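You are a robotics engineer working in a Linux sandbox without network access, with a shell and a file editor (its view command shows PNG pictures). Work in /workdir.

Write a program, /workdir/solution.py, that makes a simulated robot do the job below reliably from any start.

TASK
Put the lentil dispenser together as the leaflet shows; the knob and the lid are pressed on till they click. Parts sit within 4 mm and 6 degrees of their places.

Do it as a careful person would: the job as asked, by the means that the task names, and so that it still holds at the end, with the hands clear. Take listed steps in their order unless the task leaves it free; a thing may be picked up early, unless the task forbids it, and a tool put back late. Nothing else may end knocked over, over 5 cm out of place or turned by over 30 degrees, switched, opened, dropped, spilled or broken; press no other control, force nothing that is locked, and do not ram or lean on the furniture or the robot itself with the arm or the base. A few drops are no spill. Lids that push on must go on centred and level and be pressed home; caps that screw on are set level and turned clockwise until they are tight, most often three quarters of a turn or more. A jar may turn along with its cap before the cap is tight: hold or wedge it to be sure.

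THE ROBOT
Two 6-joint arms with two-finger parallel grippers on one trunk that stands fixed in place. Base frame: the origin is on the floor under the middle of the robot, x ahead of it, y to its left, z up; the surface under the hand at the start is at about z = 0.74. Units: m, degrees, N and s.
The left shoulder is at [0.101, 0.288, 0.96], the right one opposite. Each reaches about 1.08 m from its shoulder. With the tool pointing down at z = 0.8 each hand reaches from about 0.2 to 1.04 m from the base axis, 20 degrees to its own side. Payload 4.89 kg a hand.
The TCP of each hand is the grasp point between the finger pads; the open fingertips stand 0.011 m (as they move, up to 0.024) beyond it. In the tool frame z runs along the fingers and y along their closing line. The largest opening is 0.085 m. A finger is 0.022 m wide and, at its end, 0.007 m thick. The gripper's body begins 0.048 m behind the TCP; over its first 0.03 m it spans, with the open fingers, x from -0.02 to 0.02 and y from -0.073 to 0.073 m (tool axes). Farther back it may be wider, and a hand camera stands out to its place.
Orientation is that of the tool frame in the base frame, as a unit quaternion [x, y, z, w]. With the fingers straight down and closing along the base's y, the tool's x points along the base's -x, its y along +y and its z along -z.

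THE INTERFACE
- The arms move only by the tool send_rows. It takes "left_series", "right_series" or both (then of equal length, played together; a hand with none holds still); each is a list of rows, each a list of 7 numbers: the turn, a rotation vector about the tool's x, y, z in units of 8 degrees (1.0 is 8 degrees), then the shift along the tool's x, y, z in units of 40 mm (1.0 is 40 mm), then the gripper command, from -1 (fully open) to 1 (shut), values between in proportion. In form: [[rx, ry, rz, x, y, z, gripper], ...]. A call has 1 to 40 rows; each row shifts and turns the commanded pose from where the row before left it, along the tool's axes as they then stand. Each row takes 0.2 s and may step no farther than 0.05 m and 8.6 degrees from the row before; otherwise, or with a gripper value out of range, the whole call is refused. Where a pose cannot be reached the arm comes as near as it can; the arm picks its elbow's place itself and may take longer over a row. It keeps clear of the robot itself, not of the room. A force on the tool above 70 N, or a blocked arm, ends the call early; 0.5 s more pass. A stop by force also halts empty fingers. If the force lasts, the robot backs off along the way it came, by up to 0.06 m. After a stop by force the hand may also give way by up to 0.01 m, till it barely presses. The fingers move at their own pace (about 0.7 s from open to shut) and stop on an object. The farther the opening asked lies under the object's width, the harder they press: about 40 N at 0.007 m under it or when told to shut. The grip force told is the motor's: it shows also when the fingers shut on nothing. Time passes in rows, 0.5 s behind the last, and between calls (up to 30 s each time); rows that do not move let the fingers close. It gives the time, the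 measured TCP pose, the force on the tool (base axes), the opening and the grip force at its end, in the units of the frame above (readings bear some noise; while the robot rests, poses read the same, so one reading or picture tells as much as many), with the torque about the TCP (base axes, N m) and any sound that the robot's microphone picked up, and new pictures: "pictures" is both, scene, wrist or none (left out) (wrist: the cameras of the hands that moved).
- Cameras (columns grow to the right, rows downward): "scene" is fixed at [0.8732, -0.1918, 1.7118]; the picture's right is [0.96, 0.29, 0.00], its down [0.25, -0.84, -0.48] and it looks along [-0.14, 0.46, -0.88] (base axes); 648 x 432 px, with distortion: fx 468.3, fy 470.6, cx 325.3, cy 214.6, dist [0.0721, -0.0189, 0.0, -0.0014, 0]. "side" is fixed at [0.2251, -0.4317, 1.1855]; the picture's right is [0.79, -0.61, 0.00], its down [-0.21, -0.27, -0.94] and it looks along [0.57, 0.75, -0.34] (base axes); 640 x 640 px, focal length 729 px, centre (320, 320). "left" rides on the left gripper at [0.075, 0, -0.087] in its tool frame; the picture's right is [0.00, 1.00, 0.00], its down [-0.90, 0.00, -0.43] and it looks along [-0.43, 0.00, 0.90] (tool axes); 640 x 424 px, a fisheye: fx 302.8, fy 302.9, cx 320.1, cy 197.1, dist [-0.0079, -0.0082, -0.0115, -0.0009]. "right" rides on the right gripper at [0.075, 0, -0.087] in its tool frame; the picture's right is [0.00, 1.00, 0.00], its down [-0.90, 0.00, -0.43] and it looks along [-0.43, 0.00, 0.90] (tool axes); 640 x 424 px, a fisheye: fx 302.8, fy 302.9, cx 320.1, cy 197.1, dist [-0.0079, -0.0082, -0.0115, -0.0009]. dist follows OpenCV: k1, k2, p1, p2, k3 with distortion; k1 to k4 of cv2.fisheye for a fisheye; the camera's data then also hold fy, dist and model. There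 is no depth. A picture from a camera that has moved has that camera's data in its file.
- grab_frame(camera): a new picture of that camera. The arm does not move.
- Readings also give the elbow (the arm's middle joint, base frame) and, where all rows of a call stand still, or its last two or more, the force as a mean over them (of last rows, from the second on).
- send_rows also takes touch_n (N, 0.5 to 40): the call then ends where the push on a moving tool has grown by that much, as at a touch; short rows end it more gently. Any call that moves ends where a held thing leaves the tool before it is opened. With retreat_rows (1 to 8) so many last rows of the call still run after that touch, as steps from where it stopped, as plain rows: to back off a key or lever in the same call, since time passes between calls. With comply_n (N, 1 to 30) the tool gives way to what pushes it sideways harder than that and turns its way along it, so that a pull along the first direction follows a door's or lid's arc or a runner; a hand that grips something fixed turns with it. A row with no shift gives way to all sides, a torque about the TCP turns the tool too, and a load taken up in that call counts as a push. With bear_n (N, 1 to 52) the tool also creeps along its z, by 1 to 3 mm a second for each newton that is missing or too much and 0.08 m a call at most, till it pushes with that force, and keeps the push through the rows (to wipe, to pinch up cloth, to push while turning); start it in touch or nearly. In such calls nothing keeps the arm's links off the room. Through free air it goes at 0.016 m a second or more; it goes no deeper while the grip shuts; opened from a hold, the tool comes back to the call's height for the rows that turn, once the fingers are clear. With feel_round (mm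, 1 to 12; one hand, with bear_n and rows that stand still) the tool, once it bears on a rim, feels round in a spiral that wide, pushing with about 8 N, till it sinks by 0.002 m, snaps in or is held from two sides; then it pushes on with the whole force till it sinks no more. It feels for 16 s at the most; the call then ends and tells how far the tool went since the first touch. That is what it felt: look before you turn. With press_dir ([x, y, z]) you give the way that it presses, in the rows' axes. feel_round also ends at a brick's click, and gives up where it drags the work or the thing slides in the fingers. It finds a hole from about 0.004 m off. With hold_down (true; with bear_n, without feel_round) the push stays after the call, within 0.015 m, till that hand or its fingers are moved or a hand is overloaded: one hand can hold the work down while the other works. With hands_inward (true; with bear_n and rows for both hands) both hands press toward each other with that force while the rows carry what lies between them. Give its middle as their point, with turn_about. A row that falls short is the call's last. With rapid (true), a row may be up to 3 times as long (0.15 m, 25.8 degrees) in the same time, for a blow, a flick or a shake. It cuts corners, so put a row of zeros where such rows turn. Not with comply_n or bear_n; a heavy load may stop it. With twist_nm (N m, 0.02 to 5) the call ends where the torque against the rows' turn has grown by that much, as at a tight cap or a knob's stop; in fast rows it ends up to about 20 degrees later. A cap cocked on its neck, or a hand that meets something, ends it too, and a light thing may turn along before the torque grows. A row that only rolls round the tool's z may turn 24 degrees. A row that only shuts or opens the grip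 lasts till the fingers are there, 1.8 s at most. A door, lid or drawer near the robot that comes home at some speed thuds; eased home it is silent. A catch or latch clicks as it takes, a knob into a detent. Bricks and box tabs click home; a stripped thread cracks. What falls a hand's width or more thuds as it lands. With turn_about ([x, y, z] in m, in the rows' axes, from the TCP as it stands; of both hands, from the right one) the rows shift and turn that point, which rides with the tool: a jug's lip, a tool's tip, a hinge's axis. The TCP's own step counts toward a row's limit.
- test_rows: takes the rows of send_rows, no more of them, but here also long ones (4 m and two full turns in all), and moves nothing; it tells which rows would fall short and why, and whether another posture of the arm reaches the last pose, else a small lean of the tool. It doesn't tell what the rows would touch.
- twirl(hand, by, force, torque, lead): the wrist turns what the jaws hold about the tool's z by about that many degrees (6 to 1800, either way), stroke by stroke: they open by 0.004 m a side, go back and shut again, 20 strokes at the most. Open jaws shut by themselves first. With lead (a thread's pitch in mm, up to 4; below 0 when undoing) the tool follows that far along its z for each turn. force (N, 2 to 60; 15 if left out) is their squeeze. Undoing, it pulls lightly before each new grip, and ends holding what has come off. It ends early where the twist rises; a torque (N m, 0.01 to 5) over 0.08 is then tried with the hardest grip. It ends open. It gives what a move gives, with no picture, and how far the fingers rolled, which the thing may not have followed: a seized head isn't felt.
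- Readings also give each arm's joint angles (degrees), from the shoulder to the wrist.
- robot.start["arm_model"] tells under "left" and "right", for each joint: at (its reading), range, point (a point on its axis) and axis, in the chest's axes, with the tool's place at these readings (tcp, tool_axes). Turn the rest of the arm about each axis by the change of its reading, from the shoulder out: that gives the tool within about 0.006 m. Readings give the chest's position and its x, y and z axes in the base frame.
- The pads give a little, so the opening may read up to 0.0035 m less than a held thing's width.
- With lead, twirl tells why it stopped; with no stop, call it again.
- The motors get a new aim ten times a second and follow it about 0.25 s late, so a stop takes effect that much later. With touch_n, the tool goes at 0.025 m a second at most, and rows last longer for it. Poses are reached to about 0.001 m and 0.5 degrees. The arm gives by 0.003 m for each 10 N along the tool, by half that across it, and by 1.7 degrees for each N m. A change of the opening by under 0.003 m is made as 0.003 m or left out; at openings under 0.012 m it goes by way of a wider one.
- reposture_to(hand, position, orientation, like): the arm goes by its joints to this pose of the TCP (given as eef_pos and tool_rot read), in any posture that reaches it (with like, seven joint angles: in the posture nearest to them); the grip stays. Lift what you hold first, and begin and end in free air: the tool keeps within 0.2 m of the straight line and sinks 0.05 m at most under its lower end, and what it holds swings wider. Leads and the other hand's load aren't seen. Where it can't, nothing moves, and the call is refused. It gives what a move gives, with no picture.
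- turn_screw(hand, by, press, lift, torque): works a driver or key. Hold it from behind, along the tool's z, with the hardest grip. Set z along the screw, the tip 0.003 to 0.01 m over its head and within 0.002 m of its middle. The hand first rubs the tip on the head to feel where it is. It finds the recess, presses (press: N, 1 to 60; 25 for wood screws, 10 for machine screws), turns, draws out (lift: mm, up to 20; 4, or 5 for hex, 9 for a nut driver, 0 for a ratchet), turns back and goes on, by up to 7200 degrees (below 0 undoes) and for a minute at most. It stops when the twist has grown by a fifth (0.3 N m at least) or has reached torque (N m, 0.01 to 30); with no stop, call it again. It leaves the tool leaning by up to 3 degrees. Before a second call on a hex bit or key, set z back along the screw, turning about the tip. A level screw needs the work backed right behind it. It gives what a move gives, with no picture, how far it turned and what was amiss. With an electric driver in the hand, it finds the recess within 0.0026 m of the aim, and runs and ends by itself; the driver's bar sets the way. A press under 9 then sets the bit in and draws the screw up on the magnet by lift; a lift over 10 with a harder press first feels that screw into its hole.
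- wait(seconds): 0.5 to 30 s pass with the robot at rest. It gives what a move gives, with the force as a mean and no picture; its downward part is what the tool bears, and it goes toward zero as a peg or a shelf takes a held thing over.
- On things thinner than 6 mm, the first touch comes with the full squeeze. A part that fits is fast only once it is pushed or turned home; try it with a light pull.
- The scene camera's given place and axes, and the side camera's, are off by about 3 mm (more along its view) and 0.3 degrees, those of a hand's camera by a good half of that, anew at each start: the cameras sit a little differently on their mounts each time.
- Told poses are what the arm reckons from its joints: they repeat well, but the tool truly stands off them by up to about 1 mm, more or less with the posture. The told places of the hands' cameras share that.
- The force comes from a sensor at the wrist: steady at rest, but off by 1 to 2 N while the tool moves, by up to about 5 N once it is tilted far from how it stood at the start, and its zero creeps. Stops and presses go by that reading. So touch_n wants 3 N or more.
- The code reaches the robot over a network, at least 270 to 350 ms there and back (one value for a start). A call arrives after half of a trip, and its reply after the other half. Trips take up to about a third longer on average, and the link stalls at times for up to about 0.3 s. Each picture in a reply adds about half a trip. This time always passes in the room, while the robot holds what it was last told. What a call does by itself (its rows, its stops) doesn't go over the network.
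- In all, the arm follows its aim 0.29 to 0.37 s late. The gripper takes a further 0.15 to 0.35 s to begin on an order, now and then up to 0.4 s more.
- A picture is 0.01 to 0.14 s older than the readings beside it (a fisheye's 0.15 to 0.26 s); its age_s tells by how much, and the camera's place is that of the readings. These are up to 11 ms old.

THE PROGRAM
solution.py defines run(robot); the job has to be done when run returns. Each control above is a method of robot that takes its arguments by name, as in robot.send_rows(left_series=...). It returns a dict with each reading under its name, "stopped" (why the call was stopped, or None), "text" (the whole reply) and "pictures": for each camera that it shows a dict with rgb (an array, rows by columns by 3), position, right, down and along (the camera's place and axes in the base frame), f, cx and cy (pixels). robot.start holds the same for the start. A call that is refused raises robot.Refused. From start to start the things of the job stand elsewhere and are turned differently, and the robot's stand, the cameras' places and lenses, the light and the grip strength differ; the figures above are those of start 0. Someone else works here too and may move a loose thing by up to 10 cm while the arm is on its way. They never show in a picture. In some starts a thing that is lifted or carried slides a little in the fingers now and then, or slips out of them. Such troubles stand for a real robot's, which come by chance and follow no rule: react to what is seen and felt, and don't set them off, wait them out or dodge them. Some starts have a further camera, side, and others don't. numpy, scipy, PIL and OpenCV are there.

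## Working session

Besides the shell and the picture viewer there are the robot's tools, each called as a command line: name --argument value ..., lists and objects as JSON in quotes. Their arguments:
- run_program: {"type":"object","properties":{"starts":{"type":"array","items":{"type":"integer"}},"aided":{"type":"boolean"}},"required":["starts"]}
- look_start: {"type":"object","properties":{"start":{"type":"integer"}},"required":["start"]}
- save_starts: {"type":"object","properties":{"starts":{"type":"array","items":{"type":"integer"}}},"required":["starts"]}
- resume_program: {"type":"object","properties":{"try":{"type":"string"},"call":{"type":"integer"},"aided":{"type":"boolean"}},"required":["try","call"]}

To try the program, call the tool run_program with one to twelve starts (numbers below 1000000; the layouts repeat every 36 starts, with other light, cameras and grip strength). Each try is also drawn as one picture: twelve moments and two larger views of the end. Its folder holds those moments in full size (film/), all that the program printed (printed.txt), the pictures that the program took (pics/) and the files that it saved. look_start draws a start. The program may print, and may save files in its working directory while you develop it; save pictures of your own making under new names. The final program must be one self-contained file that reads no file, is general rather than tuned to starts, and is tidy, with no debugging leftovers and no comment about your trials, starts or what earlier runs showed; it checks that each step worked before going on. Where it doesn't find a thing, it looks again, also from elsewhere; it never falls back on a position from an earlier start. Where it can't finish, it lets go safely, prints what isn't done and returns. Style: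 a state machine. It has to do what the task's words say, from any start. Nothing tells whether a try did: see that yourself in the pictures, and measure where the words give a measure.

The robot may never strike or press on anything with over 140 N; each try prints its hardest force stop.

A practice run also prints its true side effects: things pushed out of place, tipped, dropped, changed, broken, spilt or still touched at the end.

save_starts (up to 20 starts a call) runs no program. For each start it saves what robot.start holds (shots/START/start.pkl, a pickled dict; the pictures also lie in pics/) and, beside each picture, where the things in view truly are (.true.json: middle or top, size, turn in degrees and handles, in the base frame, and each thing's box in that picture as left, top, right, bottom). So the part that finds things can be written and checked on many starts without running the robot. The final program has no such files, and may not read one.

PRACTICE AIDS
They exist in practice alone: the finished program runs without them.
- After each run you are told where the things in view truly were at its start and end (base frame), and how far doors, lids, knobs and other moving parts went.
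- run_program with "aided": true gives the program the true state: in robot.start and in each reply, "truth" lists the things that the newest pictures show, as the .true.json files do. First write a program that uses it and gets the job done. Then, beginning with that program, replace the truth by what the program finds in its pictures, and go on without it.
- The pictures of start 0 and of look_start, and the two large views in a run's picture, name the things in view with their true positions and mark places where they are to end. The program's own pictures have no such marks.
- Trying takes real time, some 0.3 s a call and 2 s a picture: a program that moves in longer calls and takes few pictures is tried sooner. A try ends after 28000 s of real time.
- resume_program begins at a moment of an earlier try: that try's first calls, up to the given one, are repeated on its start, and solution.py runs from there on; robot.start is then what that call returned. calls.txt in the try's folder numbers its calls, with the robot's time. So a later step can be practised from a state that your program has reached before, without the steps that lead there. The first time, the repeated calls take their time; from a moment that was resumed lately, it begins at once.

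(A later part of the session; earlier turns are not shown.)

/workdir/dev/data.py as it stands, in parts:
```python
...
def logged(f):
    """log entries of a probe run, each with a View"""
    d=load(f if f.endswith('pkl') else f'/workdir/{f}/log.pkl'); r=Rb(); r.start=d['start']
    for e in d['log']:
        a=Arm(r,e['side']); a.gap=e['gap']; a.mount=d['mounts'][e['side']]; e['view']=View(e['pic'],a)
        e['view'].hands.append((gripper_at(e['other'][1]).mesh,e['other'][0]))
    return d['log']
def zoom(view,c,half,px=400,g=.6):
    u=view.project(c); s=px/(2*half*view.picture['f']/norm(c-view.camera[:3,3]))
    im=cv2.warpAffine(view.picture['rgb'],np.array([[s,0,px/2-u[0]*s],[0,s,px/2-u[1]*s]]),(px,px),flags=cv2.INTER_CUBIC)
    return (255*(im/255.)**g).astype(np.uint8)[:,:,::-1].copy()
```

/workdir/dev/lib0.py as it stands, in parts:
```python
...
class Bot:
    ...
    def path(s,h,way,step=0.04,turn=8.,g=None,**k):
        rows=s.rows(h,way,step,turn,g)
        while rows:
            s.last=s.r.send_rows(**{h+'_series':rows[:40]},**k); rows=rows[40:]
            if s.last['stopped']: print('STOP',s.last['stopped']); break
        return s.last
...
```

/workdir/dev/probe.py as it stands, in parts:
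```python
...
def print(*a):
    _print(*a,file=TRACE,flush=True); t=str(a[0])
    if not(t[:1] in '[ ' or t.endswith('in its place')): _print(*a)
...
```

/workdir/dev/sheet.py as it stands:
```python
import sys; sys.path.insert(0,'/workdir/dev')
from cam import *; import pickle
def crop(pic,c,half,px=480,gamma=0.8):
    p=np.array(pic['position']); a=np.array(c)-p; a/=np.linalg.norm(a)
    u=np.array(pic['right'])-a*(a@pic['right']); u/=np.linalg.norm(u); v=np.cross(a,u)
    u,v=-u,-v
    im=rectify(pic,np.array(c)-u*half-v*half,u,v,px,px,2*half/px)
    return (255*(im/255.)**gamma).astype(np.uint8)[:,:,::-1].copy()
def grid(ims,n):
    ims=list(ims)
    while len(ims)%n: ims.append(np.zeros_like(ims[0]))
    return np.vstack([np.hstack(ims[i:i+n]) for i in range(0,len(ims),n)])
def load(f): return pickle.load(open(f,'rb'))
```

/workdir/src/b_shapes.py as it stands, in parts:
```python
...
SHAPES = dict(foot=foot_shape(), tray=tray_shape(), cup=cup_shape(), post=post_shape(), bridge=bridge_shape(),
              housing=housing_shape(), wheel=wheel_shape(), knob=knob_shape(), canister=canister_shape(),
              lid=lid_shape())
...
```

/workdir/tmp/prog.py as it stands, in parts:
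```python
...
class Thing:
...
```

```bash
cd /workdir; cp tmp/final_a.py solution.py; cat runs/035_start111/trace.txt | cut -c1-200 | tail -60; ls runs/035_start111 runs/035_start111/pics | head -80; cat dev/sheet2.py dev/t_find2.py dev/data.py
```

```text
[20 t40] survey missing [] doubt ['bridge'] 0.62 cpu15
[24 t62] confirm missing [] doubt [] 0.21
[27 t70] check 78 foot[ 0.6 -1.6 -0.6] y-80 t0
[27 t70] choose tray left final=True lean 0/0 open 85 c1.8
[29 t76] approach 90 tray[ 1.4 -1.2  0. ] y-90 t0
[39 t94] grasp 78 tray[ 1.  -0.4  0.2] y-90 t0 gap80.1 w1.1
[41 t101] aim 71 71 70 35 15 71 70 82 tray[ 1.  -1.  -0.9] y100 t0 foot[ 1.  -0.6 -0.8] y-80 t0 slip[-0.6  0.   0.3 -0.  -0.   0.1]
     press 0.3:2/1 0.2:5/1 0.3:1/0 lat [ 0.4 -0.2  0.3]
the tray is in its place
[49 t116] check_seat 80 82 tray[-0.2 -0.4 -0. ] y100 t0 foot[ 0.8 -0.4 -0.5] y-80 t0 tw[ 0.8 -0.5  0.2  0.2 -0.   0.2]
[49 t116] choose cup left final=True lean 0/0 open 78 c0.0
[51 t122] approach 59 cup[ 1.3 -1.3  0.3] y-179 t0
[61 t140] grasp 88 cup[ 0.9 -0.8  0.5] y-179 t0 gap53.7 w1.0
[63 t146] aim 93 93 79 83 47 93 90 59 cup[ 0.7 -0.3  0.2] y162 t0 tray[ 0.7 -0.9 -0.2] y100 t0 slip[ 0.6 -0.1  0.2 -0.1 -0.3 -0. ]
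     press 1.4:1/1 1.3:4/1 1.4:1/0 lat [0.1 0.6 1.4]
the cup is in its place
[74 t165] check_seat 63 84 cup[-1.3 -1.5 -0.6] y161 t0 tray[-0.3 -1.5 -0.1] y100 t0 tw[ 1.9  0.5  1.   0.2 -0.4 -0. ]
[74 t165] choose first post left final=True lean 0/0 open 34 c0.0
[76 t168] approach 68 firs[ 0.9 -1.1 -0.1] y-90 t0
[84 t182] grasp 64 firs[ 1. -1.  0.] y-90 t0 gap9.9 w1.3
[91 t192] aim 65 65 61 68 65 73 73 62 71 71 71 68 63 73 73 60 firs[ 0.3 -0.8 -0. ] y-81 t0 foot[ 3.  -1.2 -0.3] y-80 t0 slip[ 0.2 -0.2  0.4 -0.   1.1 -0.2]
     press 17.7:1/1 17.7:7/1 17.7:11/2 17.7:11/2 17.7:10/2 17.6:10/0 17.6:11/1 17.7:1/0 lat [ 0.2  0.8 17.7]
the first post stopped 17.6 mm short
[108 t218] aim 68 67 68 64 63 71 71 58 71 71 64 68 69 73 73 60 firs[ 0.2 -1.3 -0.4] y-81 t1 foot[ 2.7 -1.2 -0.1] y-80 t0 slip[ 0.  -0.  -0.  -0.1 -0.2  0. ]
     press 17.5:2/1 17.5:7/1 17.5:11/2 17.5:11/1 17.5:11/2 17.5:10/2 17.5:10/1 17.5:1/0 lat [ 0.7 -0.2 17.5]
the first post stopped 17.5 mm short
[123 t242] aim 68 68 67 65 63 70 70 57 firs[ 1.1 -0.4 -0.2] y-81 t1 foot[ 1.6 -1.2 -0.4] y-80 t0 slip[ 0.   0.  -0.1  0.  -0.5  0. ]
     press 15.3:1/0 15.4:7/2 15.3:11/3 15.0:10/3 10.3:1/4 8.1:3/5 5.1:2/3 2.0:1/1 -0.0:3/3 -0.0:5/2 -0.0:2/3 lat [-0.9  0.7 -0. ]
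the first post is in its place
[142 t272] check_seat 65 71 firs[ 1.  -1.7 -0.4] y-80 t0 foot[ 1.  -1.8 -0.5] y-80 t0 tw[-0.2  0.2  0.   0.1  0.1 -0. ]
[142 t272] choose second post left final=True lean 0/0 open 34 c0.0
[144 t275] approach 74 seco[ 0.5 -1.1  0.2] y-90 t0
[154 t292] grasp 77 seco[ 0.7 -0.9  0.4] y-90 t0 gap9.9 w0.8
[161 t304] aim 66 66 66 63 69 71 71 65 61 62 57 62 62 70 70 66 seco[ 0.6 -0.4  0.1] y-79 t1 foot[ 2.2 -1.  -0.6] y-80 t0 slip[ 0.1 -0.1  0.7 -0.2  1.3 -0.1]
     press 16.9:1/1 16.5:5/3 15.8:7/3 15.6:13/5 15.4:12/5 9.1:-0/3 7.2:2/4 3.8:-1/1 1.5:0/1 0.4:4/2 0.4:1/3 lat [-2.1 -0.1  0.4]
the second post is in its place
[180 t334] check_seat 69 78 seco[ 1.2 -0.3 -0.9] y-80 t0 foot[ 0.8 -1.2 -0.8] y-80 t0 tw[-0.3 -0.2  0.  -0.1  0.   0. ]
[180 t334] choose bridge left final=True lean 9/0 open 85 c0.7
[182 t339] approach 66 brid[ 1.2 -0.4  0.7] y-46 t8
[192 t357] grasp 74 brid[0.9 0.2 1. ] y-46 t8 gap63.3 w1.3
   call 193 ['heard: thud'] stopped in row 19 (left hand): the held thing left the tool; the commanded pose is now the measured one
carry: the part left the fingers
[201 t377] inspect 66 59 57 80 56 
[207 t394] search missing [] doubt ['bridge'] 0.28
[211 t407] confirm missing ['bridge'] doubt [] 0.16
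[231 t450] search missing [] doubt [] 0.53 cpu6
[231 t450] choose bridge left final=False lean 3/45 open 85 c3.1
approach: the bridge is no longer where it was
[233 t461] approach 32 
[255 t508] search missing [] doubt ['bridge'] 0.42 cpu6
[259 t523] confirm missing ['bridge'] doubt [] 0.12
[279 t566] search missing [] doubt [] 0.55 cpu6
[279 t566] choose bridge left final=False lean 3/45 open 85 c3.1
approach: the bridge is no longer where it was
[281 t576] approach 30 
choose: the bridge is not found
Not done: the bridge, the housing, the wheel, the knob, the canister, the lid.
real s 688 rows/pics [487.  93.] cpu 61 setbacks {'bridge': 4}
runs/035_start111:
calls.txt
film
film.png
log.pkl
pics
printed.txt
solution.py
trace.txt

runs/035_start111/pics:
000_left.json
000_left.png
000_right.json
000_right.png
000_scene.json
000_scene.png
000_side.json
000_side.png
003_right.json
003_right.png
006_right.json
006_right.png
009_right.json
009_right.png
013_left.json
013_left.png
015_left.json
015_left.png
018_left.json
018_left.png
020_left.json
020_left.png
023_left.json
023_left.png
025_left.json
025_left.png
028_left.json
028_left.png
030_left.json
030_left.png
033_left.json
033_left.png
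034_left.json
034_left.png
037_left.json
037_left.png
044_left.json
044_left.png
053_left.json
053_left.png
063_left.json
063_left.png
066_left.json
066_left.png
073_left.json
073_left.png
081_left.json
081_left.png
094_left.json
094_left.png
096_left.json
096_left.png
101_left.json
101_left.png
108_left.json
108_left.png
113_left.json
113_left.png
130_left.json
130_left.png
133_left.json
133_left.png
149_left.json
149_left.png
171_left.json
171_left.png
173_left.json
173_left.png
180_left.json
"""sheet2.py RUN:N[:part] ...  -> tmp/v.png: zooms of logged looks with the fitted edges"""
import sys; sys.path[:0]=['/workdir/dev']
from data import *
ims=[]; cache={}
for a in sys.argv[1:]:
    run,n,*name=a.split(':'); L=cache.get(run) or cache.setdefault(run,logged('runs/'+run))
    e=min(L,key=lambda e:abs(e['n']-int(n))); v=e['view']; name=name[0] if name else e['name']
    P={k:p for k,p in e['poses'].items()}; P.update({k:p for k,p in e.get('after',{}).items() if p is not None})
    things={k:Thing(k,SHAPES[k.split()[-1]],p) for k,p in P.items() if p is not None}
    sel=[things[k] for k in e['seated']] if name=='all' else [things[name]]
    f=Fit(sel,LOOSE,[v],[t for t in things.values() if t not in sel])
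    c=np.mean([t.centre for t in sel],0); half=1.25*max(t.shape.mesh.radius for t in sel); px=426
    u=v.project(c); s=px/(2*half*v.picture['f']/norm(c-v.camera[:3,3]))
    im=zoom(v,c,half,px,.6)
    for tr in f.traces:
        off,plain,Pp,_=f.measure(tr,2); uv=(v.project(Pp)-u)*s+px/2
        for q,o,p,t in zip(uv,off,plain,tr.trust):
            if t>0: cv2.circle(im,(int(q[0]*8),int(q[1]*8)),9,(0,255,0) if p*np.exp(-.5*(o/1.1)**4)>.5 else (0,0,255),-1,cv2.LINE_AA,3)
    cv2.putText(im,f"{a[4:]} {e['state']} {f.score():.2f}",(3,14),0,.5,(0,255,255)); ims.append(im)
while len(ims)%3: ims.append(0*ims[0])
cv2.imwrite('/workdir/tmp/v.png',np.vstack([np.hstack(ims[i:i+3]) for i in range(0,len(ims),3)]))
"""re-runs the survey's find on logged probe runs"""
import sys; sys.path[:0]=['/workdir/dev']
from data import *
np.set_printoptions(suppress=True)
def surveys():
    for f in sorted(glob.glob('/workdir/runs/01[34]*/survey.pkl'))+sorted(glob.glob('/workdir/runs/0[2-9]*/log.pkl')):
        yield f
def get(f):
    if f.endswith('survey.pkl'): return survey(f)
    d=load(f); E=[e for e in d['log'] if e['state']=='survey']
    if not E or not E[0]['truth']: return None
    r=Rb(); r.start=d['start']; A={s:Arm(r,s) for s in('left','right')}
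    B,sc=find_board([View(p,A.get(k)) for k,p in r.start['pictures'].items()])
    V=[View(e['pic'],A[e['side']]) for e in E]
    return r,list(A.values()),B,V,list({(t['name'],tuple(t['centre'])):t for e in E for t in e['truth']}.values())
if __name__=='__main__':
  F=[f for f in surveys() if re.search(sys.argv[1],f)]; F=list({re.search('start(\\d+)',f)[1]:f for f in F}.values())
  for f in F[int(sys.argv[2])::int(sys.argv[3])]:
    g=get(f)
    if not g: continue
    r,A,B,V,T=g; t0=time.time()
    for a in A: aim_camera(a,[v for v in V if v.arm is a][:3])
    W=World(B); W.measure_furniture(View(r.start['pictures']['scene']),V[3:]); ch=Chart(V,W.board.pose); W.mark_cloth(ch); W.find(ch)
    out=f.split('/')[3][4:]+f' {time.time()-t0:.0f}s'
    for p in W.parts.values():
        if p.pose is None: out+=f' {p.name}:MISSING'; continue
        e=error(p,T); sc=Fit([p],LOOSE,best_views(V,p.centre),W.covers([p])).score()
        out+=f' {p.name[:2]}{sc*100:.0f}'+'?'*bool(p.doubtful)+(' !'+str(e.round()) if e is not None and(norm(e[:3])>4.5 or abs(e[3])>5 or abs(e[4]-e[5])>4) else '')
    print(out,flush=True)
import sys,pickle,glob,time; sys.path[:0]=['/workdir/tmp','/workdir/dev']
from prog import *
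from sheet import load,grid
NAMES={'dispenser foot':'foot','spill tray':'tray','catch cup':'cup','post':'post','bridge':'bridge','wheel housing':'housing','paddle wheel':'wheel','turning knob':'knob','canister':'canister','canister lid':'lid'}
class Rb: pass
def survey(f):
    d=load(f); r=Rb(); r.start=d['start']; A={s:Arm(r,s) for s in('left','right')}
    B,sc=find_board([View(p,A.get(k)) for k,p in r.start['pictures'].items()])
    V=[View(v['pic'],A[v['side']]) for v in d['views']]
    T={(t['name'],tuple(t['centre'])):t for v in d['views'] for t in v['truth']}
    return r,list(A.values()),B,V,list(T.values())
def draw(fit,view,px=300,g=.7,k=0):
    tr=fit.trace(fit.things[k],view)
    if tr is None: return np.zeros((px,px,3),np.uint8)
    off,plain,P,_=fit.measure(tr,2); uv=view.project(P)
    lo=uv.min(0)-10;hi=uv.max(0)+10;s=px/(hi-lo).max()
    im=cv2.warpAffine(view.picture['rgb'],np.array([[s,0,-lo[0]*s],[0,s,-lo[1]*s]]),(px,px),flags=cv2.INTER_CUBIC)
    im=(255*(im/255.)**g).astype(np.uint8)[:,:,::-1].copy()
    for u,o,p,t in zip((uv-lo)*s,off,plain,tr.trust):
        good=p*np.exp(-.5*(o/1.1)**4)>.5
        cv2.circle(im,(int(u[0]*8),int(u[1]*8)),9 if t>.5 else 5,(0,255,0) if good else (0,0,255) if t>0 else (255,128,0),-1,cv2.LINE_AA,3)
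    return im
def true_pose(t):
    """pose of a truth entry; tilted ones only roughly (None)"""
    n=NAMES.get(t['name']); c=np.array(t['centre'])
    if n=='wheel': return pose(c)@turn(Z,t['yaw']+90)@turn(Y,-90)@turn(Z,90)
    if t['tilt']: return None
    return shift(c[0],c[1],t['foot_top_z'][0])@turn(Z,t['yaw'])
def error(thing,T):
    """(dx,dy,dz mm, yaw deg, tilt est, tilt true) of an estimate against the truth list"""
    c=[t for t in T if NAMES.get(t['name'])==thing.name.split()[-1]]
    if not c: return None
    t=min(c,key=lambda t:norm(np.array(t['centre'])-thing.centre))
    per=360/(thing.shape.turns[:,2,2]>.99).sum(); n=NAMES[t['name']]
    yaw=heading(thing.pose[:3,2])-t['yaw']+90 if n=='wheel' else heading(thing.pose[:3,0])-t['yaw']
    if n=='wheel': per=360
    return np.r_[(thing.centre-t['centre'])*1e3,0 if per<20 else (yaw+per/2)%per-per/2,angle_between(thing.pose[:3,2],Z),t['tilt']]
def true_things(T):
    out=[Thing(NAMES[t['name']],SHAPES[NAMES[t['name']]],true_pose(t)) for t in T if t['name'] in NAMES]
    b=[t for t in T if 'board' in t['name']][0]
    return [t for t in out if t.pose is not None]+[Thing('board',BOARD,shift(*b['centre'][:2],BOARD_Z)@turn(Z,b['yaw']+90))]
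def logged(f):
    """log entries of a probe run, each with a View"""
    d=load(f if f.endswith('pkl') else f'/workdir/{f}/log.pkl'); r=Rb(); r.start=d['start']
    for e in d['log']:
        a=Arm(r,e['side']); a.gap=e['gap']; a.mount=d['mounts'][e['side']]; e['view']=View(e['pic'],a)
        e['view'].hands.append((gripper_at(e['other'][1]).mesh,e['other'][0]))
    return d['log']
def zoom(view,c,half,px=400,g=.6):
    u=view.project(c); s=px/(2*half*view.picture['f']/norm(c-view.camera[:3,3]))
    im=cv2.warpAffine(view.picture['rgb'],np.array([[s,0,px/2-u[0]*s],[0,s,px/2-u[1]*s]]),(px,px),flags=cv2.INTER_CUBIC)
    return (255*(im/255.)**g).astype(np.uint8)[:,:,::-1].copy()
```

View /workdir/runs/035_start111/film.png

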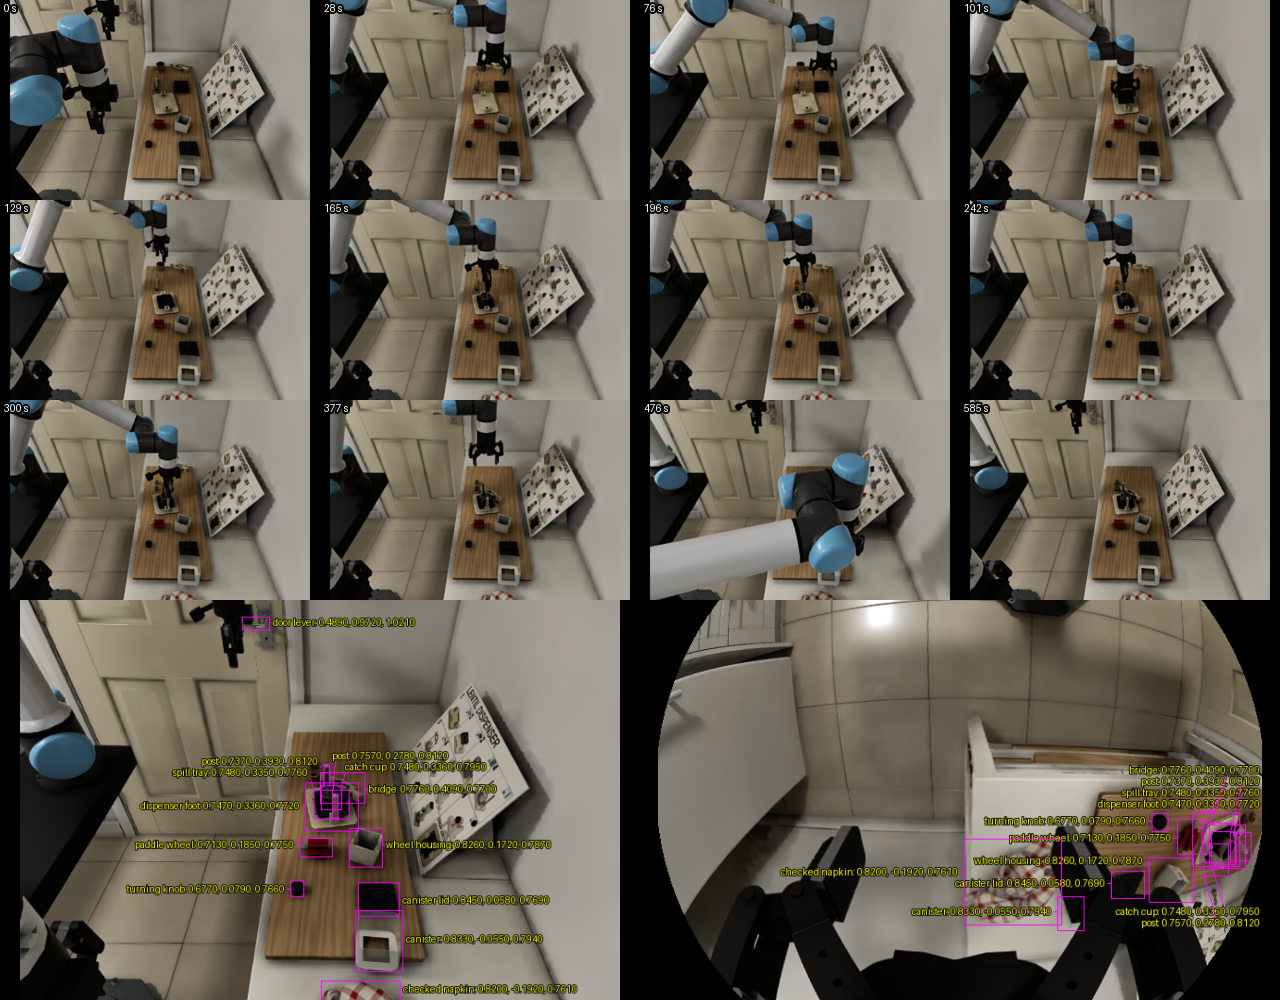

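```bash
cd /workdir; cat > tmp/t6.py <<'E'
import sys; sys.path[:0]=['/workdir/dev']
from data import *
np.set_printoptions(suppress=True,precision=3)
L=logged('runs/035_start111')
ims=[]
for e in L:
    if e['n']>193:
        t=[t for t in e['truth'] if t['name']=='bridge']
        p=e['poses'].get('bridge')
        print(e['n'],e['state'],e['side'],t and (t[0]['centre'],t[0]['yaw'],t[0]['tilt']), None if p is None else (Thing('bridge',SHAPES['bridge'],p).centre, p[:3,2]))
        if e['n'] in (198,200,203,205,207,209,211,233,257,259,281) or len(ims)<4:
            im=zoom(e['view'],np.array([0.776,0.409,0.77]),0.1,400); cv2.putText(im,str(e['n']),(3,14),0,.5,(0,255,255)); ims.append(im)
ims=ims[:9]
while len(ims)%3: ims.append(0*ims[0])
cv2.imwrite('/workdir/tmp/v.png',np.vstack([np.hstack(ims[i:i+3]) for i in range(0,len(ims),3)]))
E
python3 tmp/t6.py
```

```text
199 inspect left ([0.776, 0.409, 0.77], -43.0, 29) None
201 inspect left ([0.776, 0.409, 0.77], -43.0, 29) None
203 search left ([0.776, 0.409, 0.77], -43.0, 29) None
205 search left ([0.776, 0.409, 0.77], -43.0, 29) None
207 search left ([0.776, 0.409, 0.77], -43.0, 29) None
209 confirm left ([0.776, 0.409, 0.77], -43.0, 29) (array([0.908, 0.376, 0.794]), array([ 0.724, -0.053,  0.688]))
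211 confirm left ([0.776, 0.409, 0.77], -43.0, 29) (array([0.908, 0.376, 0.794]), array([ 0.724, -0.053,  0.688]))
214 search right ([0.776, 0.409, 0.77], -43.0, 29) None
216 search right ([0.776, 0.409, 0.77], -43.0, 29) None
218 search right ([0.776, 0.409, 0.77], -43.0, 29) None
221 search left ([0.776, 0.409, 0.77], -43.0, 29) None
223 search left ([0.776, 0.409, 0.77], -43.0, 29) None
225 search left ([0.776, 0.409, 0.77], -43.0, 29) None
227 search left ([0.776, 0.409, 0.77], -43.0, 29) None
229 search left ([0.776, 0.409, 0.77], -43.0, 29) None
231 search left ([0.776, 0.409, 0.77], -43.0, 29) None
233 approach left ([0.776, 0.409, 0.77], -43.0, 29) (array([0.926, 0.425, 0.761]), array([ 0.743, -0.008,  0.669]))
238 search right ([0.776, 0.409, 0.77], -43.0, 29) None
240 search right ([0.776, 0.409, 0.77], -43.0, 29) None
242 search right ([0.776, 0.409, 0.77], -43.0, 29) None
245 search left ([0.776, 0.409, 0.77], -43.0, 29) None
247 search left ([0.776, 0.409, 0.77], -43.0, 29) None
249 search left ([0.776, 0.409, 0.77], -43.0, 29) None
251 search left ([0.776, 0.409, 0.77], -43.0, 29) None
253 search left ([0.776, 0.409, 0.77], -43.0, 29) None
255 search left ([0.776, 0.409, 0.77], -43.0, 29) None
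257 confirm left ([0.776, 0.409, 0.77], -43.0, 29) (array([0.644, 0.216, 0.761]), array([-0.743, -0.   ,  0.669]))
259 confirm left ([0.776, 0.409, 0.77], -43.0, 29) (array([0.644, 0.216, 0.761]), array([-0.743, -0.   ,  0.669]))
262 search right ([0.776, 0.409, 0.77], -43.0, 29) None
264 search right ([0.776, 0.409, 0.77], -43.0, 29) None
266 search right ([0.776, 0.409, 0.77], -43.0, 29) None
269 search left ([0.776, 0.409, 0.77], -43.0, 29) None
271 search left ([0.776, 0.409, 0.77], -43.0, 29) None
273 search left ([0.776, 0.409, 0.77], -43.0, 29) None
275 search left ([0.776, 0.409, 0.77], -43.0, 29) None
277 search left ([0.776, 0.409, 0.77], -43.0, 29) None
279 search left ([0.776, 0.409, 0.77], -43.0, 29) None
281 approach left ([0.776, 0.409, 0.77], -43.0, 29) (array([0.926, 0.43 , 0.761]), array([ 0.743, -0.011,  0.669]))
```

View /workdir/tmp/v.png

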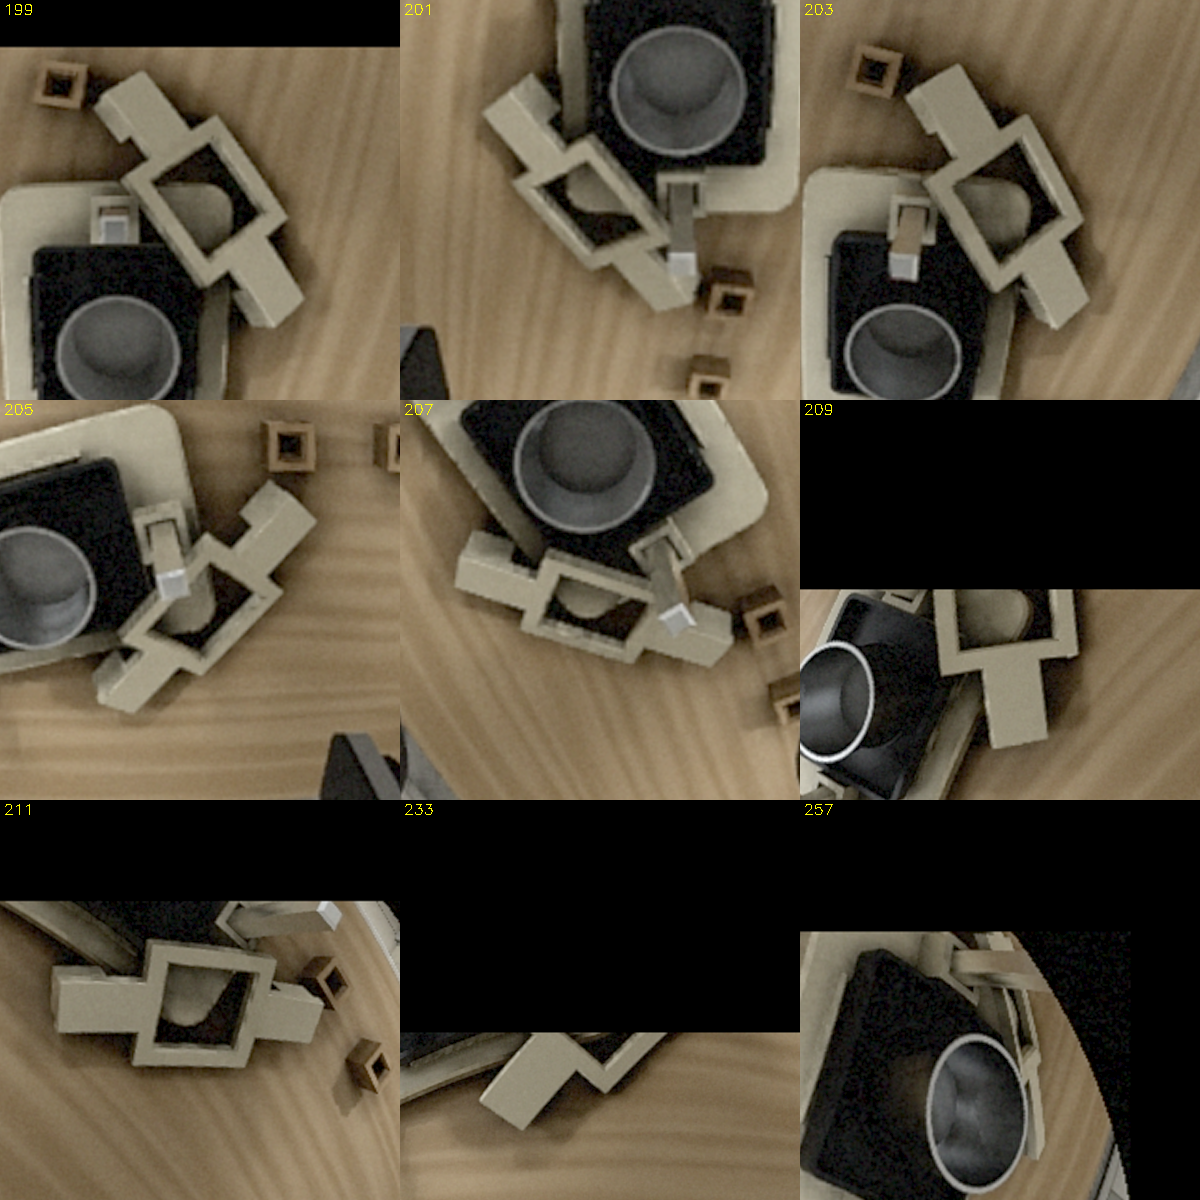

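```bash
cd /workdir; cat src/d_vision.py
```

```text
# ------------------------------------------------------------------ vision

TABLE_Z, BOARD_Z = 0.74, 0.756
BOARD_SIZE = np.array([0.30, 0.77])
CAMERA = pose((0.075, 0, -0.0875), turn(Y, -25.49)[:3, :3] @ turn(Z, 90)[:3, :3])     # in the tool frame


class View:
    """A picture with its camera's place and, for a hand camera, the hand as it then stood."""

    def __init__(self, picture, arm=None):
        self.picture, self.arm = picture, arm
        axes = np.array([picture['right'], picture['down'], picture['along']], float).T
        self.told = pose(picture['position'], Rotation.from_matrix(axes).as_matrix())
        self.image = cv2.GaussianBlur(picture['rgb'].astype(np.float32), (0, 0), 0.7)
        self.tool = self.told @ inverse(CAMERA)
        self.hands = [(gripper_at(arm.gap).mesh, self.tool)] if arm else []
        self.floor = 0.25 * float(np.percentile(self.image[::4, ::4], 75))      # contrast is judged above this

    @property
    def camera(self):
        return self.told @ shift(*self.arm.mount) if self.arm else self.told

    def pixels(self, q):
        """Where points given in the camera's frame show."""
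        picture = self.picture
        k = picture.get('dist', np.zeros(5))
        off_axis = np.maximum(norm(q[..., :2]), 1e-9)
        t = np.arctan2(off_axis, q[..., 2])
        if picture.get('model') == 'fisheye':
            r = np.where(t < 1.08, t * (1 + t ** 2 * (k[0] + t ** 2 * (k[1] + t ** 2 * (k[2] + t ** 2 * k[3])))), 9)
        else:
            r = np.tan(np.minimum(t, 0.9))
            r = r * (1 + r ** 2 * (k[0] + r ** 2 * k[1]))
        focal = (picture['f'], picture.get('fy', picture['f']))
        return q[..., :2] * (r / off_axis)[..., None] * focal + (picture['cx'], picture['cy'])

    def project(self, points):
        return self.pixels(apply(inverse(self.camera), points))

    def framed(self, pixels, border=5):
        height, width = self.image.shape[:2]
        return ((pixels > border) & (pixels < (width - border, height - border))).all(-1)

    def sample(self, pixels, image=None):
        pixels = pixels.astype(np.float32)
        return cv2.remap(self.image if image is None else image, pixels[..., 0], pixels[..., 1], cv2.INTER_LINEAR)

    def rays(self, step):
        """The directions, in the frame of a hand's camera, of every step-th pixel."""
        height, width = self.image.shape[:2]
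        middle = (self.picture['cx'], self.picture['cy'])
        grid = np.stack(np.meshgrid(np.arange(step // 2, width, step), np.arange(step // 2, height, step)), -1) - middle
        angles = np.linspace(0, 1.07, 200)
        radii = self.pixels(np.c_[np.sin(angles), 0 * angles, np.cos(angles)])[:, 0] - middle[0]
        t = np.interp(norm(grid), radii, angles)[..., None]
        return np.concatenate([unit(grid) * np.sin(t), np.cos(t)], -1)

    @cached_property
    def open(self):
        """A mask that is zero where the hand's own fingers show."""
        if self.arm is None:
            return np.ones(self.image.shape[:2], np.float32)
        rays, eye = self.rays(4), CAMERA @ shift(*self.arm.mount)
        covered = self.hands[0][0].hides(eye[:3, 3], apply(eye, rays.reshape(-1, 3))).reshape(rays.shape[:2])
        mask = cv2.resize(np.float32(~covered), self.image.shape[1::-1], interpolation=cv2.INTER_NEAREST)
        return cv2.erode(mask, np.ones((15, 15), np.uint8))

    def shows(self, point):
        pixel = self.project(point[None, None])
        return bool(self.framed(pixel, 20).all() and self.sample(pixel, self.open).all())

    def plan(self, corner, size, cell, height):
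        """The picture as seen from above on a level plane (rows along x), and where that is valid."""
        x, y = np.meshgrid(*(c + cell * np.arange(n) for c, n in zip(corner, size)), indexing='ij')
        pixels = self.project(np.stack([x, y, np.full_like(x, height)], -1))
        return self.sample(pixels), self.sample(pixels, self.open) * self.framed(pixels)


def best_views(views, point):
    """The nearest views of a point, all from one hand, since the two arms do not quite agree."""
    near = sorted((view for view in views if view.shows(point)), key=lambda view: norm(view.camera[:3, 3] - point))
    return [view for view in near if view.arm is near[0].arm][:3]


def warmth(rgb):
    return (rgb[..., 0] - rgb[..., 2]) / (rgb[..., 0] + rgb[..., 2] + 12)


def find_board(views):
    """The board's pose, as the rectangle that is warmer in colour than what lies round it, and by how much."""
    corner, cell, size = np.array([0.3, -0.6]), 5 * MM, (200, 360)
    inner = np.round(BOARD_SIZE / cell).astype(int) // 2 * 2 + 1
    contrast, weight = 0, 1e-6
    for view in views:
        rgb, valid = view.plan(corner, size, cell, BOARD_Z)
        layers = np.dstack([warmth(rgb) * valid, valid])
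        core, whole, wide = (cv2.boxFilter(layers, -1, tuple(inner[::-1] + extra), normalize=False,
                                           borderType=cv2.BORDER_CONSTANT) for extra in (-10, 0, 10))
        rim, surround = whole - core, wide - whole
        seen = np.minimum(rim[..., 1], surround[..., 1])
        contrast += seen * (rim[..., 0] / (rim[..., 1] + 1) - surround[..., 0] / (surround[..., 1] + 1))
        weight += seen
    score = contrast / (weight + 1000)
    best = np.unravel_index(score.argmax(), size)
    return shift(*(corner + cell * np.array(best)), BOARD_Z), float(score[best])


@dataclass(eq=False)
class Thing:
    name: str
    shape: Shape
    pose: np.ndarray = None     # None while it is not known where it is
    seated: bool = False
    doubtful: bool = False      # whether it was found in an odd pose or faintly, and wants a closer look

    def at(self, T):
        return Thing(self.name, self.shape, T)

    @property
    def centre(self):
        return apply(self.pose, self.shape.mesh.centre)

    @property
    def blocks(self):
        return self.shape.blocks.at(self.pose)


@dataclass
class Trace:
    """Points on the edges of a thing that should show in a view, in the thing's frame."""
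    thing: Thing
    view: View
    points: np.ndarray
    directions: np.ndarray
    inward: np.ndarray          # +1 or -1 on the outline, by the side that the thing is on; else 0
    trust: np.ndarray           # how surely an edge shows there


GUESSES = np.vstack([np.zeros(6), 3.4 * qmc.Halton(6, scramble=False).random(61)[1:] - 1.7])


class Fit:
    """The motion that pulls some things, as one body, onto the edges that some views show.

    slop is how far they may be off, along and about the axes of frame; others are the things that may hide them.
    """

    def __init__(self, things, slop, views, others=(), frame=None):
        self.things, self.slop, self.views, self.others = [copy(thing) for thing in things], slop, views, others
        self.frame = pose(things[0].centre) if frame is None else frame
        self.twist = np.zeros(6)
        self.retrace()

    @property
    def motion(self):
        return twisted(self.frame, self.twist) @ inverse(self.frame)

    @property
    def pose(self):
        return self.motion @ self.things[0].pose

    def retrace(self):
        self.traces = [trace for trace in starmap(self.trace, product(self.things, self.views)) if trace]

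    def trace(self, thing, view):
        T, mesh, eye = self.motion @ thing.pose, thing.shape.mesh, view.camera[:3, 3]
        own_eye = apply(inverse(T), eye)
        pixel = norm(own_eye - mesh.centre) / view.picture['f']
        if not view.framed(view.project(apply(T, mesh.corners))).any():
            return None
        points, directions = mesh.contour(own_eye, max(3 * pixel, mesh.radius / 25))
        across = np.cross(unit(points - own_eye), directions)
        world = apply(T, points)
        shown = (norm(across) > 0.3) & view.framed(view.project(world), 8)
        covers = [(other.shape.mesh, self.motion @ other.pose) for other in self.things if other is not thing]
        for cover, place in covers + [(other.shape.mesh, other.pose) for other in self.others] + view.hands:
            to_cover, to_own = apply(place, cover.centre) - eye, apply(T, mesh.centre) - eye
            apart = np.radians(angle_between(to_cover, to_own))
            if apart < 1.2 * (cover.radius / norm(to_cover) + mesh.radius / norm(to_own)):
                shown[shown] = ~cover.hides(apply(inverse(place), eye), apply(inverse(place), world[shown]))
        if shown.sum() < 12:
            return None
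        points, across = points[shown], unit(across[shown])
        sides = [mesh.depth(own_eye, points + side * 1.5 * pixel * across) < 9 for side in (1, -1)]
        inward = sides[0].astype(int) - sides[1]
        trust = np.where(inward != 0, 1.0, (sides[0] & sides[1]) * (0.0 if thing.shape.tone == 'dark' else 0.4))
        return Trace(thing, view, points, directions[shown], inward, trust)

    def measure(self, trace, radius):
        """How far off, in pixels, the nearest fitting edge lies at each point, and how plain it is.

        Also gives the points, and how many pixels each goes across its edge for a shift along x, y and z.
        """
        view, T = trace.view, self.motion @ trace.thing.pose
        points, along, camera = apply(T, trace.points), trace.directions @ T[:3, :3].T, view.camera
        across = unit(np.cross(points - camera[:3, 3], along))
        pixels, ahead, aside = view.project(np.stack([points, points + 1e-5 * along, points + 1e-5 * across]))
        tangent = unit(ahead - pixels)
        normal = tangent[:, ::-1] * (1, -1)
        gain = dot(aside - pixels, normal) / 1e-5
        normal *= np.sign(gain)[:, None]
        steps = 0.5 * np.arange(-int(2 * radius) - 3, int(2 * radius) + 4)
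        comb = pixels[:, None] + steps[:, None] * normal[:, None]
        strands = [view.sample(comb + k * tangent[:, None]) for k in (-1.5, 0, 1.5)]
        profile = sum(strands) / 3
        rise = (profile[:, 4:] - profile[:, :-4])
        level = profile[:, 2:-2].mean(2) + view.floor
        strength = norm(rise) / level
        lengthwise = norm(strands[2] - strands[0])[:, 2:-2] / level
        if trace.thing.shape.tone == 'dark':
            strength = strength * (rise.sum(2) * trace.inward[:, None] <= 0)
        before, here, after = strength[:, :-2], strength[:, 1:-1], strength[:, 2:]
        plain = np.clip((here - 0.8 * lengthwise[:, 1:-1]) / 0.16, 0, 1.5) * ((here >= before) & (here > after))
        at = np.arange(len(points)), (plain * np.exp(-1.2 * (steps[3:-3] / radius) ** 2)).argmax(1)
        peak = 0.5 * (before - after)[at] / np.minimum((before - 2 * here + after)[at], -1e-6)
        offset = steps[3:-3][at[1]] + 0.5 * np.clip(peak, -0.5, 0.5)
        return offset, np.minimum(plain[at], 1), points, across * np.abs(gain)[:, None]

    def refine(self, radii):
        """A step of weighted least squares for each radius, in pixels, within which edges are looked for."""
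        for radius in radii:
            frame = twisted(self.frame, self.twist)
            matrix, pull = np.diag(self.slop ** -2), -self.twist / self.slop ** 2
            for trace in self.traces:
                offset, plain, points, gain = self.measure(trace, radius)
                weight = 0.5 * np.sqrt(plain * (0.15 + trace.trust)) / (1 + (offset / (0.3 * radius + 0.2)) ** 2)
                rows = np.c_[gain @ frame[:3, :3], np.cross(points - frame[:3, 3], gain) @ frame[:3, :3]]
                rows = rows * weight[:, None]
                matrix, pull = matrix + rows.T @ rows, pull + rows.T @ (offset * weight)
            self.twist = self.twist + np.linalg.solve(matrix, pull)

    def attempt(self, twist, radii):
        self.twist = twist
        self.refine(radii)
        return self.score() - 0.002 * norm(self.twist / self.slop) ** 2, self.twist

    def settle(self, tries=1):
        """Refines so many guesses from within the slop, then some round the best, and goes on with the best of all."""
        results = [self.attempt(guess * self.slop, (6, 4, 3, 2.5, 2)) for guess in GUESSES[:tries]]
        best = max(results, key=lambda result: result[0])[1]
        results += [self.attempt(best + 0.5 * guess * self.slop, (4, 3, 2)) for guess in GUESSES[1:tries]]
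        self.twist = max(results, key=lambda result: result[0])[1]
        self.retrace()
        self.refine((3, 2, 2, 1.5))
        return self

    def tally(self):
        """How many of the edge points in sight the pictures bear out, and how many there are."""
        found, expected = 0.0, 0.0
        for trace in self.traces:
            offset, plain, _, _ = self.measure(trace, 2)
            found += trace.trust @ (plain * np.exp(-0.5 * (offset / 1.1) ** 4))
            expected += trace.trust.sum() * trace.thing.shape.plainness
        return found, expected

    def score(self):
        found, expected = self.tally()
        return found / (expected + 6)

    def evidence(self):
        """For comparing poses of one thing: unlike the score, it does not favour those that show few edges."""
        found, expected = self.tally()
        return found - 0.3 * expected


def aim_camera(arm, views):
    """Finds how the camera sits on its mount from the open finger pads in its pictures; tells how well that fits."""
    arm.mount, own = np.zeros(3), [copy(view) for view in views]
    for view in own:
        view.told, view.hands = CAMERA, []
    fit = Fit([Thing('pads', PADS, np.eye(4))], spread(1.8, 1.8, 3, 0.01, 0.01, 0.01), own).settle(60)
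    arm.mount = -fit.twist[:3] @ CAMERA[:3, :3]
    return fit


BINS = 8                        # directions of edges
TONES = ('dark', 'red', 'pale')


def features(view, board):
    """For each pixel: how plainly a level edge of each heading runs there, how well it has each tone, and 1."""
    image = view.image
    gx, gy = (cv2.Sobel(image, -1, *order) / 4 for order in ((1, 0), (0, 1)))
    xx, yy, xy = dot(gx, gx), dot(gy, gy), dot(gx, gy)
    slant = 0.5 * np.arctan2(2 * xy, xx - yy)[..., None]
    strength = np.sqrt(np.hypot(2 * xy, xx - yy)) / (image.mean(2) + view.floor)
    rays = view.rays(1) @ view.camera[:3, :3].T
    tangent = np.cos(slant) * np.gradient(rays, axis=0) - np.sin(slant) * np.gradient(rays, axis=1)
    plane = np.cross(rays, tangent)
    course = np.arctan2(plane[..., 0], -plane[..., 1])
    plain = np.clip((strength - 0.05) / 0.2, 0, 1)
    layers = [cv2.dilate(np.float32(plain * np.cos(course - np.pi * k / BINS) ** 12), np.ones((3, 3), np.uint8))
              for k in range(BINS)]
    layers = [cv2.GaussianBlur(layer - 0.5 * sum(layers) / BINS, (0, 0), 1.0) for layer in layers]
    rgb, valid = view.plan(board[:2, 3] - BOARD_SIZE / 2, (30, 77), 0.01, BOARD_Z)
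    wood = rgb[valid > 0] if (valid > 0).sum() > 50 else image.reshape(-1, 3)
    red, green, blue = np.moveaxis(image / np.median(wood[warmth(wood) >= np.median(warmth(wood))], axis=0), -1, 0)
    tones = ((0.5 - red) / 0.2, (red - 1.6 * green) / 0.12, (blue - 1.15) / 0.3)
    return np.float32(np.dstack([*layers, *np.clip(tones, 0, 1), 1 + 0 * red]) * view.open[..., None])


class Chart:
    """What some views agree on, level by level above the table: the ground on which parts are searched for."""
    CELL, LEVEL = 2.5 * MM, 4 * MM

    def __init__(self, views, board):
        self.views, self.maps = views, [features(view, board) for view in views]
        self.corner, self.size = board[:2, 3] - (0.27, 0.6), (270, 500)
        self.levels = {}

    def level(self, index):
        if index not in self.levels:
            x, y = np.meshgrid(*(c + self.CELL * (5 * np.arange(n // 5) + 2) for c, n in zip(self.corner, self.size)),
                               indexing='ij')
            points = np.stack([x, y, np.full_like(x, TABLE_Z + self.LEVEL * index)], -1)
            total = 0
            for view, layers in zip(self.views, self.maps):
                pixels, reach = view.project(points), norm(points - view.camera[:3, 3])
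                inside = cv2.erode(np.float32(view.framed(pixels)), np.ones((3, 3), np.uint8))
                weight = inside * (0.3 / reach) ** 4
                pixels, weight = (cv2.resize(np.float32(coarse), self.size[::-1]) for coarse in (pixels, weight))
                total = total + view.sample(pixels, layers) * weight[..., None]
            self.levels[index] = np.ascontiguousarray(np.moveaxis(total[..., :-1] / (total[..., -1:] + 0.25), -1, 0))
        return self.levels[index]

    def marks(self, shape, T):
        """The marks that a shape in the pose T leaves on the chart: points, their layers and their weights."""
        mesh = shape.mesh
        eye = apply(inverse(T), apply(T, mesh.centre) + 2 * Z)
        points, directions = mesh.contour(eye, mesh.radius / 7)
        directions = directions @ T[:3, :3].T
        level = np.abs(directions[:, 2]) < 0.7
        if shape.tone == 'dark':
            across = unit(np.cross(points - eye, directions @ T[:3, :3])) * 4 * MM
            level &= np.maximum(mesh.depth(eye, points + across), mesh.depth(eye, points - across)) > 9
        points, courses = apply(T, points[level]), np.arctan2(directions[level, 1], directions[level, 0])
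        spots = apply(T, mesh.centre) + mesh.radius * np.array(list(product(*[np.linspace(-0.8, 0.8, 8)] * 2, [0])))
        depth = mesh.depth(eye, apply(inverse(T), spots))
        top = apply(T, eye)
        spots = (top + (spots - top) * depth[:, None])[depth < 9]
        return points, courses, spots if shape.tone in TONES + ('clear',) else spots[:0]

    def search(self, shape, rest, height, region, lean=np.eye(4), count=3):
        """The best (score, pose) of a shape that rests so, turned any way and then leant, in a region (low, high)."""
        points, courses, spots = self.marks(shape, rest)
        tone = BINS + TONES.index(shape.tone if shape.tone in TONES else 'pale')
        turns = rest @ shape.turns @ inverse(rest)
        period = 360 / sum(turns[:, 2, 2] > 0.999)
        step = np.degrees(4 * MM / norm(points[:, :2]).max())
        yaws = [0.0] if period < 20 else np.arange(0, period, period / np.ceil(period / step))
        margin = int(shape.mesh.radius / self.CELL) + 12
        low, high = (np.clip(((edge - self.corner) / self.CELL).astype(int), margin, np.array(self.size) - margin)
                     for edge in region)
        if (high <= low).any():
            return []
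        best, poses = np.full(high - low, -1, np.float32), []
        which = np.zeros(high - low, int)
        for yaw in yaws:
            T = lean @ turn(Z, yaw)
            T = shift(z=height - apply(T @ rest, shape.mesh.corners)[:, 2].min()) @ T
            poses.append(T @ rest)
            layers = np.round((courses + np.radians(yaw)) / np.pi * BINS).astype(int) % BINS
            score = self.gather(apply(T, points), layers, low, high)
            if len(spots):
                score = score * (0.3 + 0.7 * self.gather(apply(T, spots), np.full(len(spots), tone), low, high))
            which[score > best] = len(poses) - 1
            best = np.maximum(best, score)
        found = []
        for _ in range(count):
            i, j = np.unravel_index(best.argmax(), best.shape)
            found.append((float(best[i, j]), shift(*(self.corner + self.CELL * (low + (i, j)))) @ poses[which[i, j]]))
            best[max(0, i - 6):i + 7, max(0, j - 6):j + 7] = -1
        return found

    def gather(self, points, layers, low, high):
        total = np.zeros(high - low, np.float32)
        cells = np.round(points[:, :2] / self.CELL).astype(int)
        levels = np.round((points[:, 2] - TABLE_Z) / self.LEVEL).astype(int)
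        for (i, j), level, layer in zip(cells, levels, layers):
            total += self.level(level)[layer, low[0] + i:high[0] + i, low[1] + j:high[1] + j]
        return total / len(points)
```

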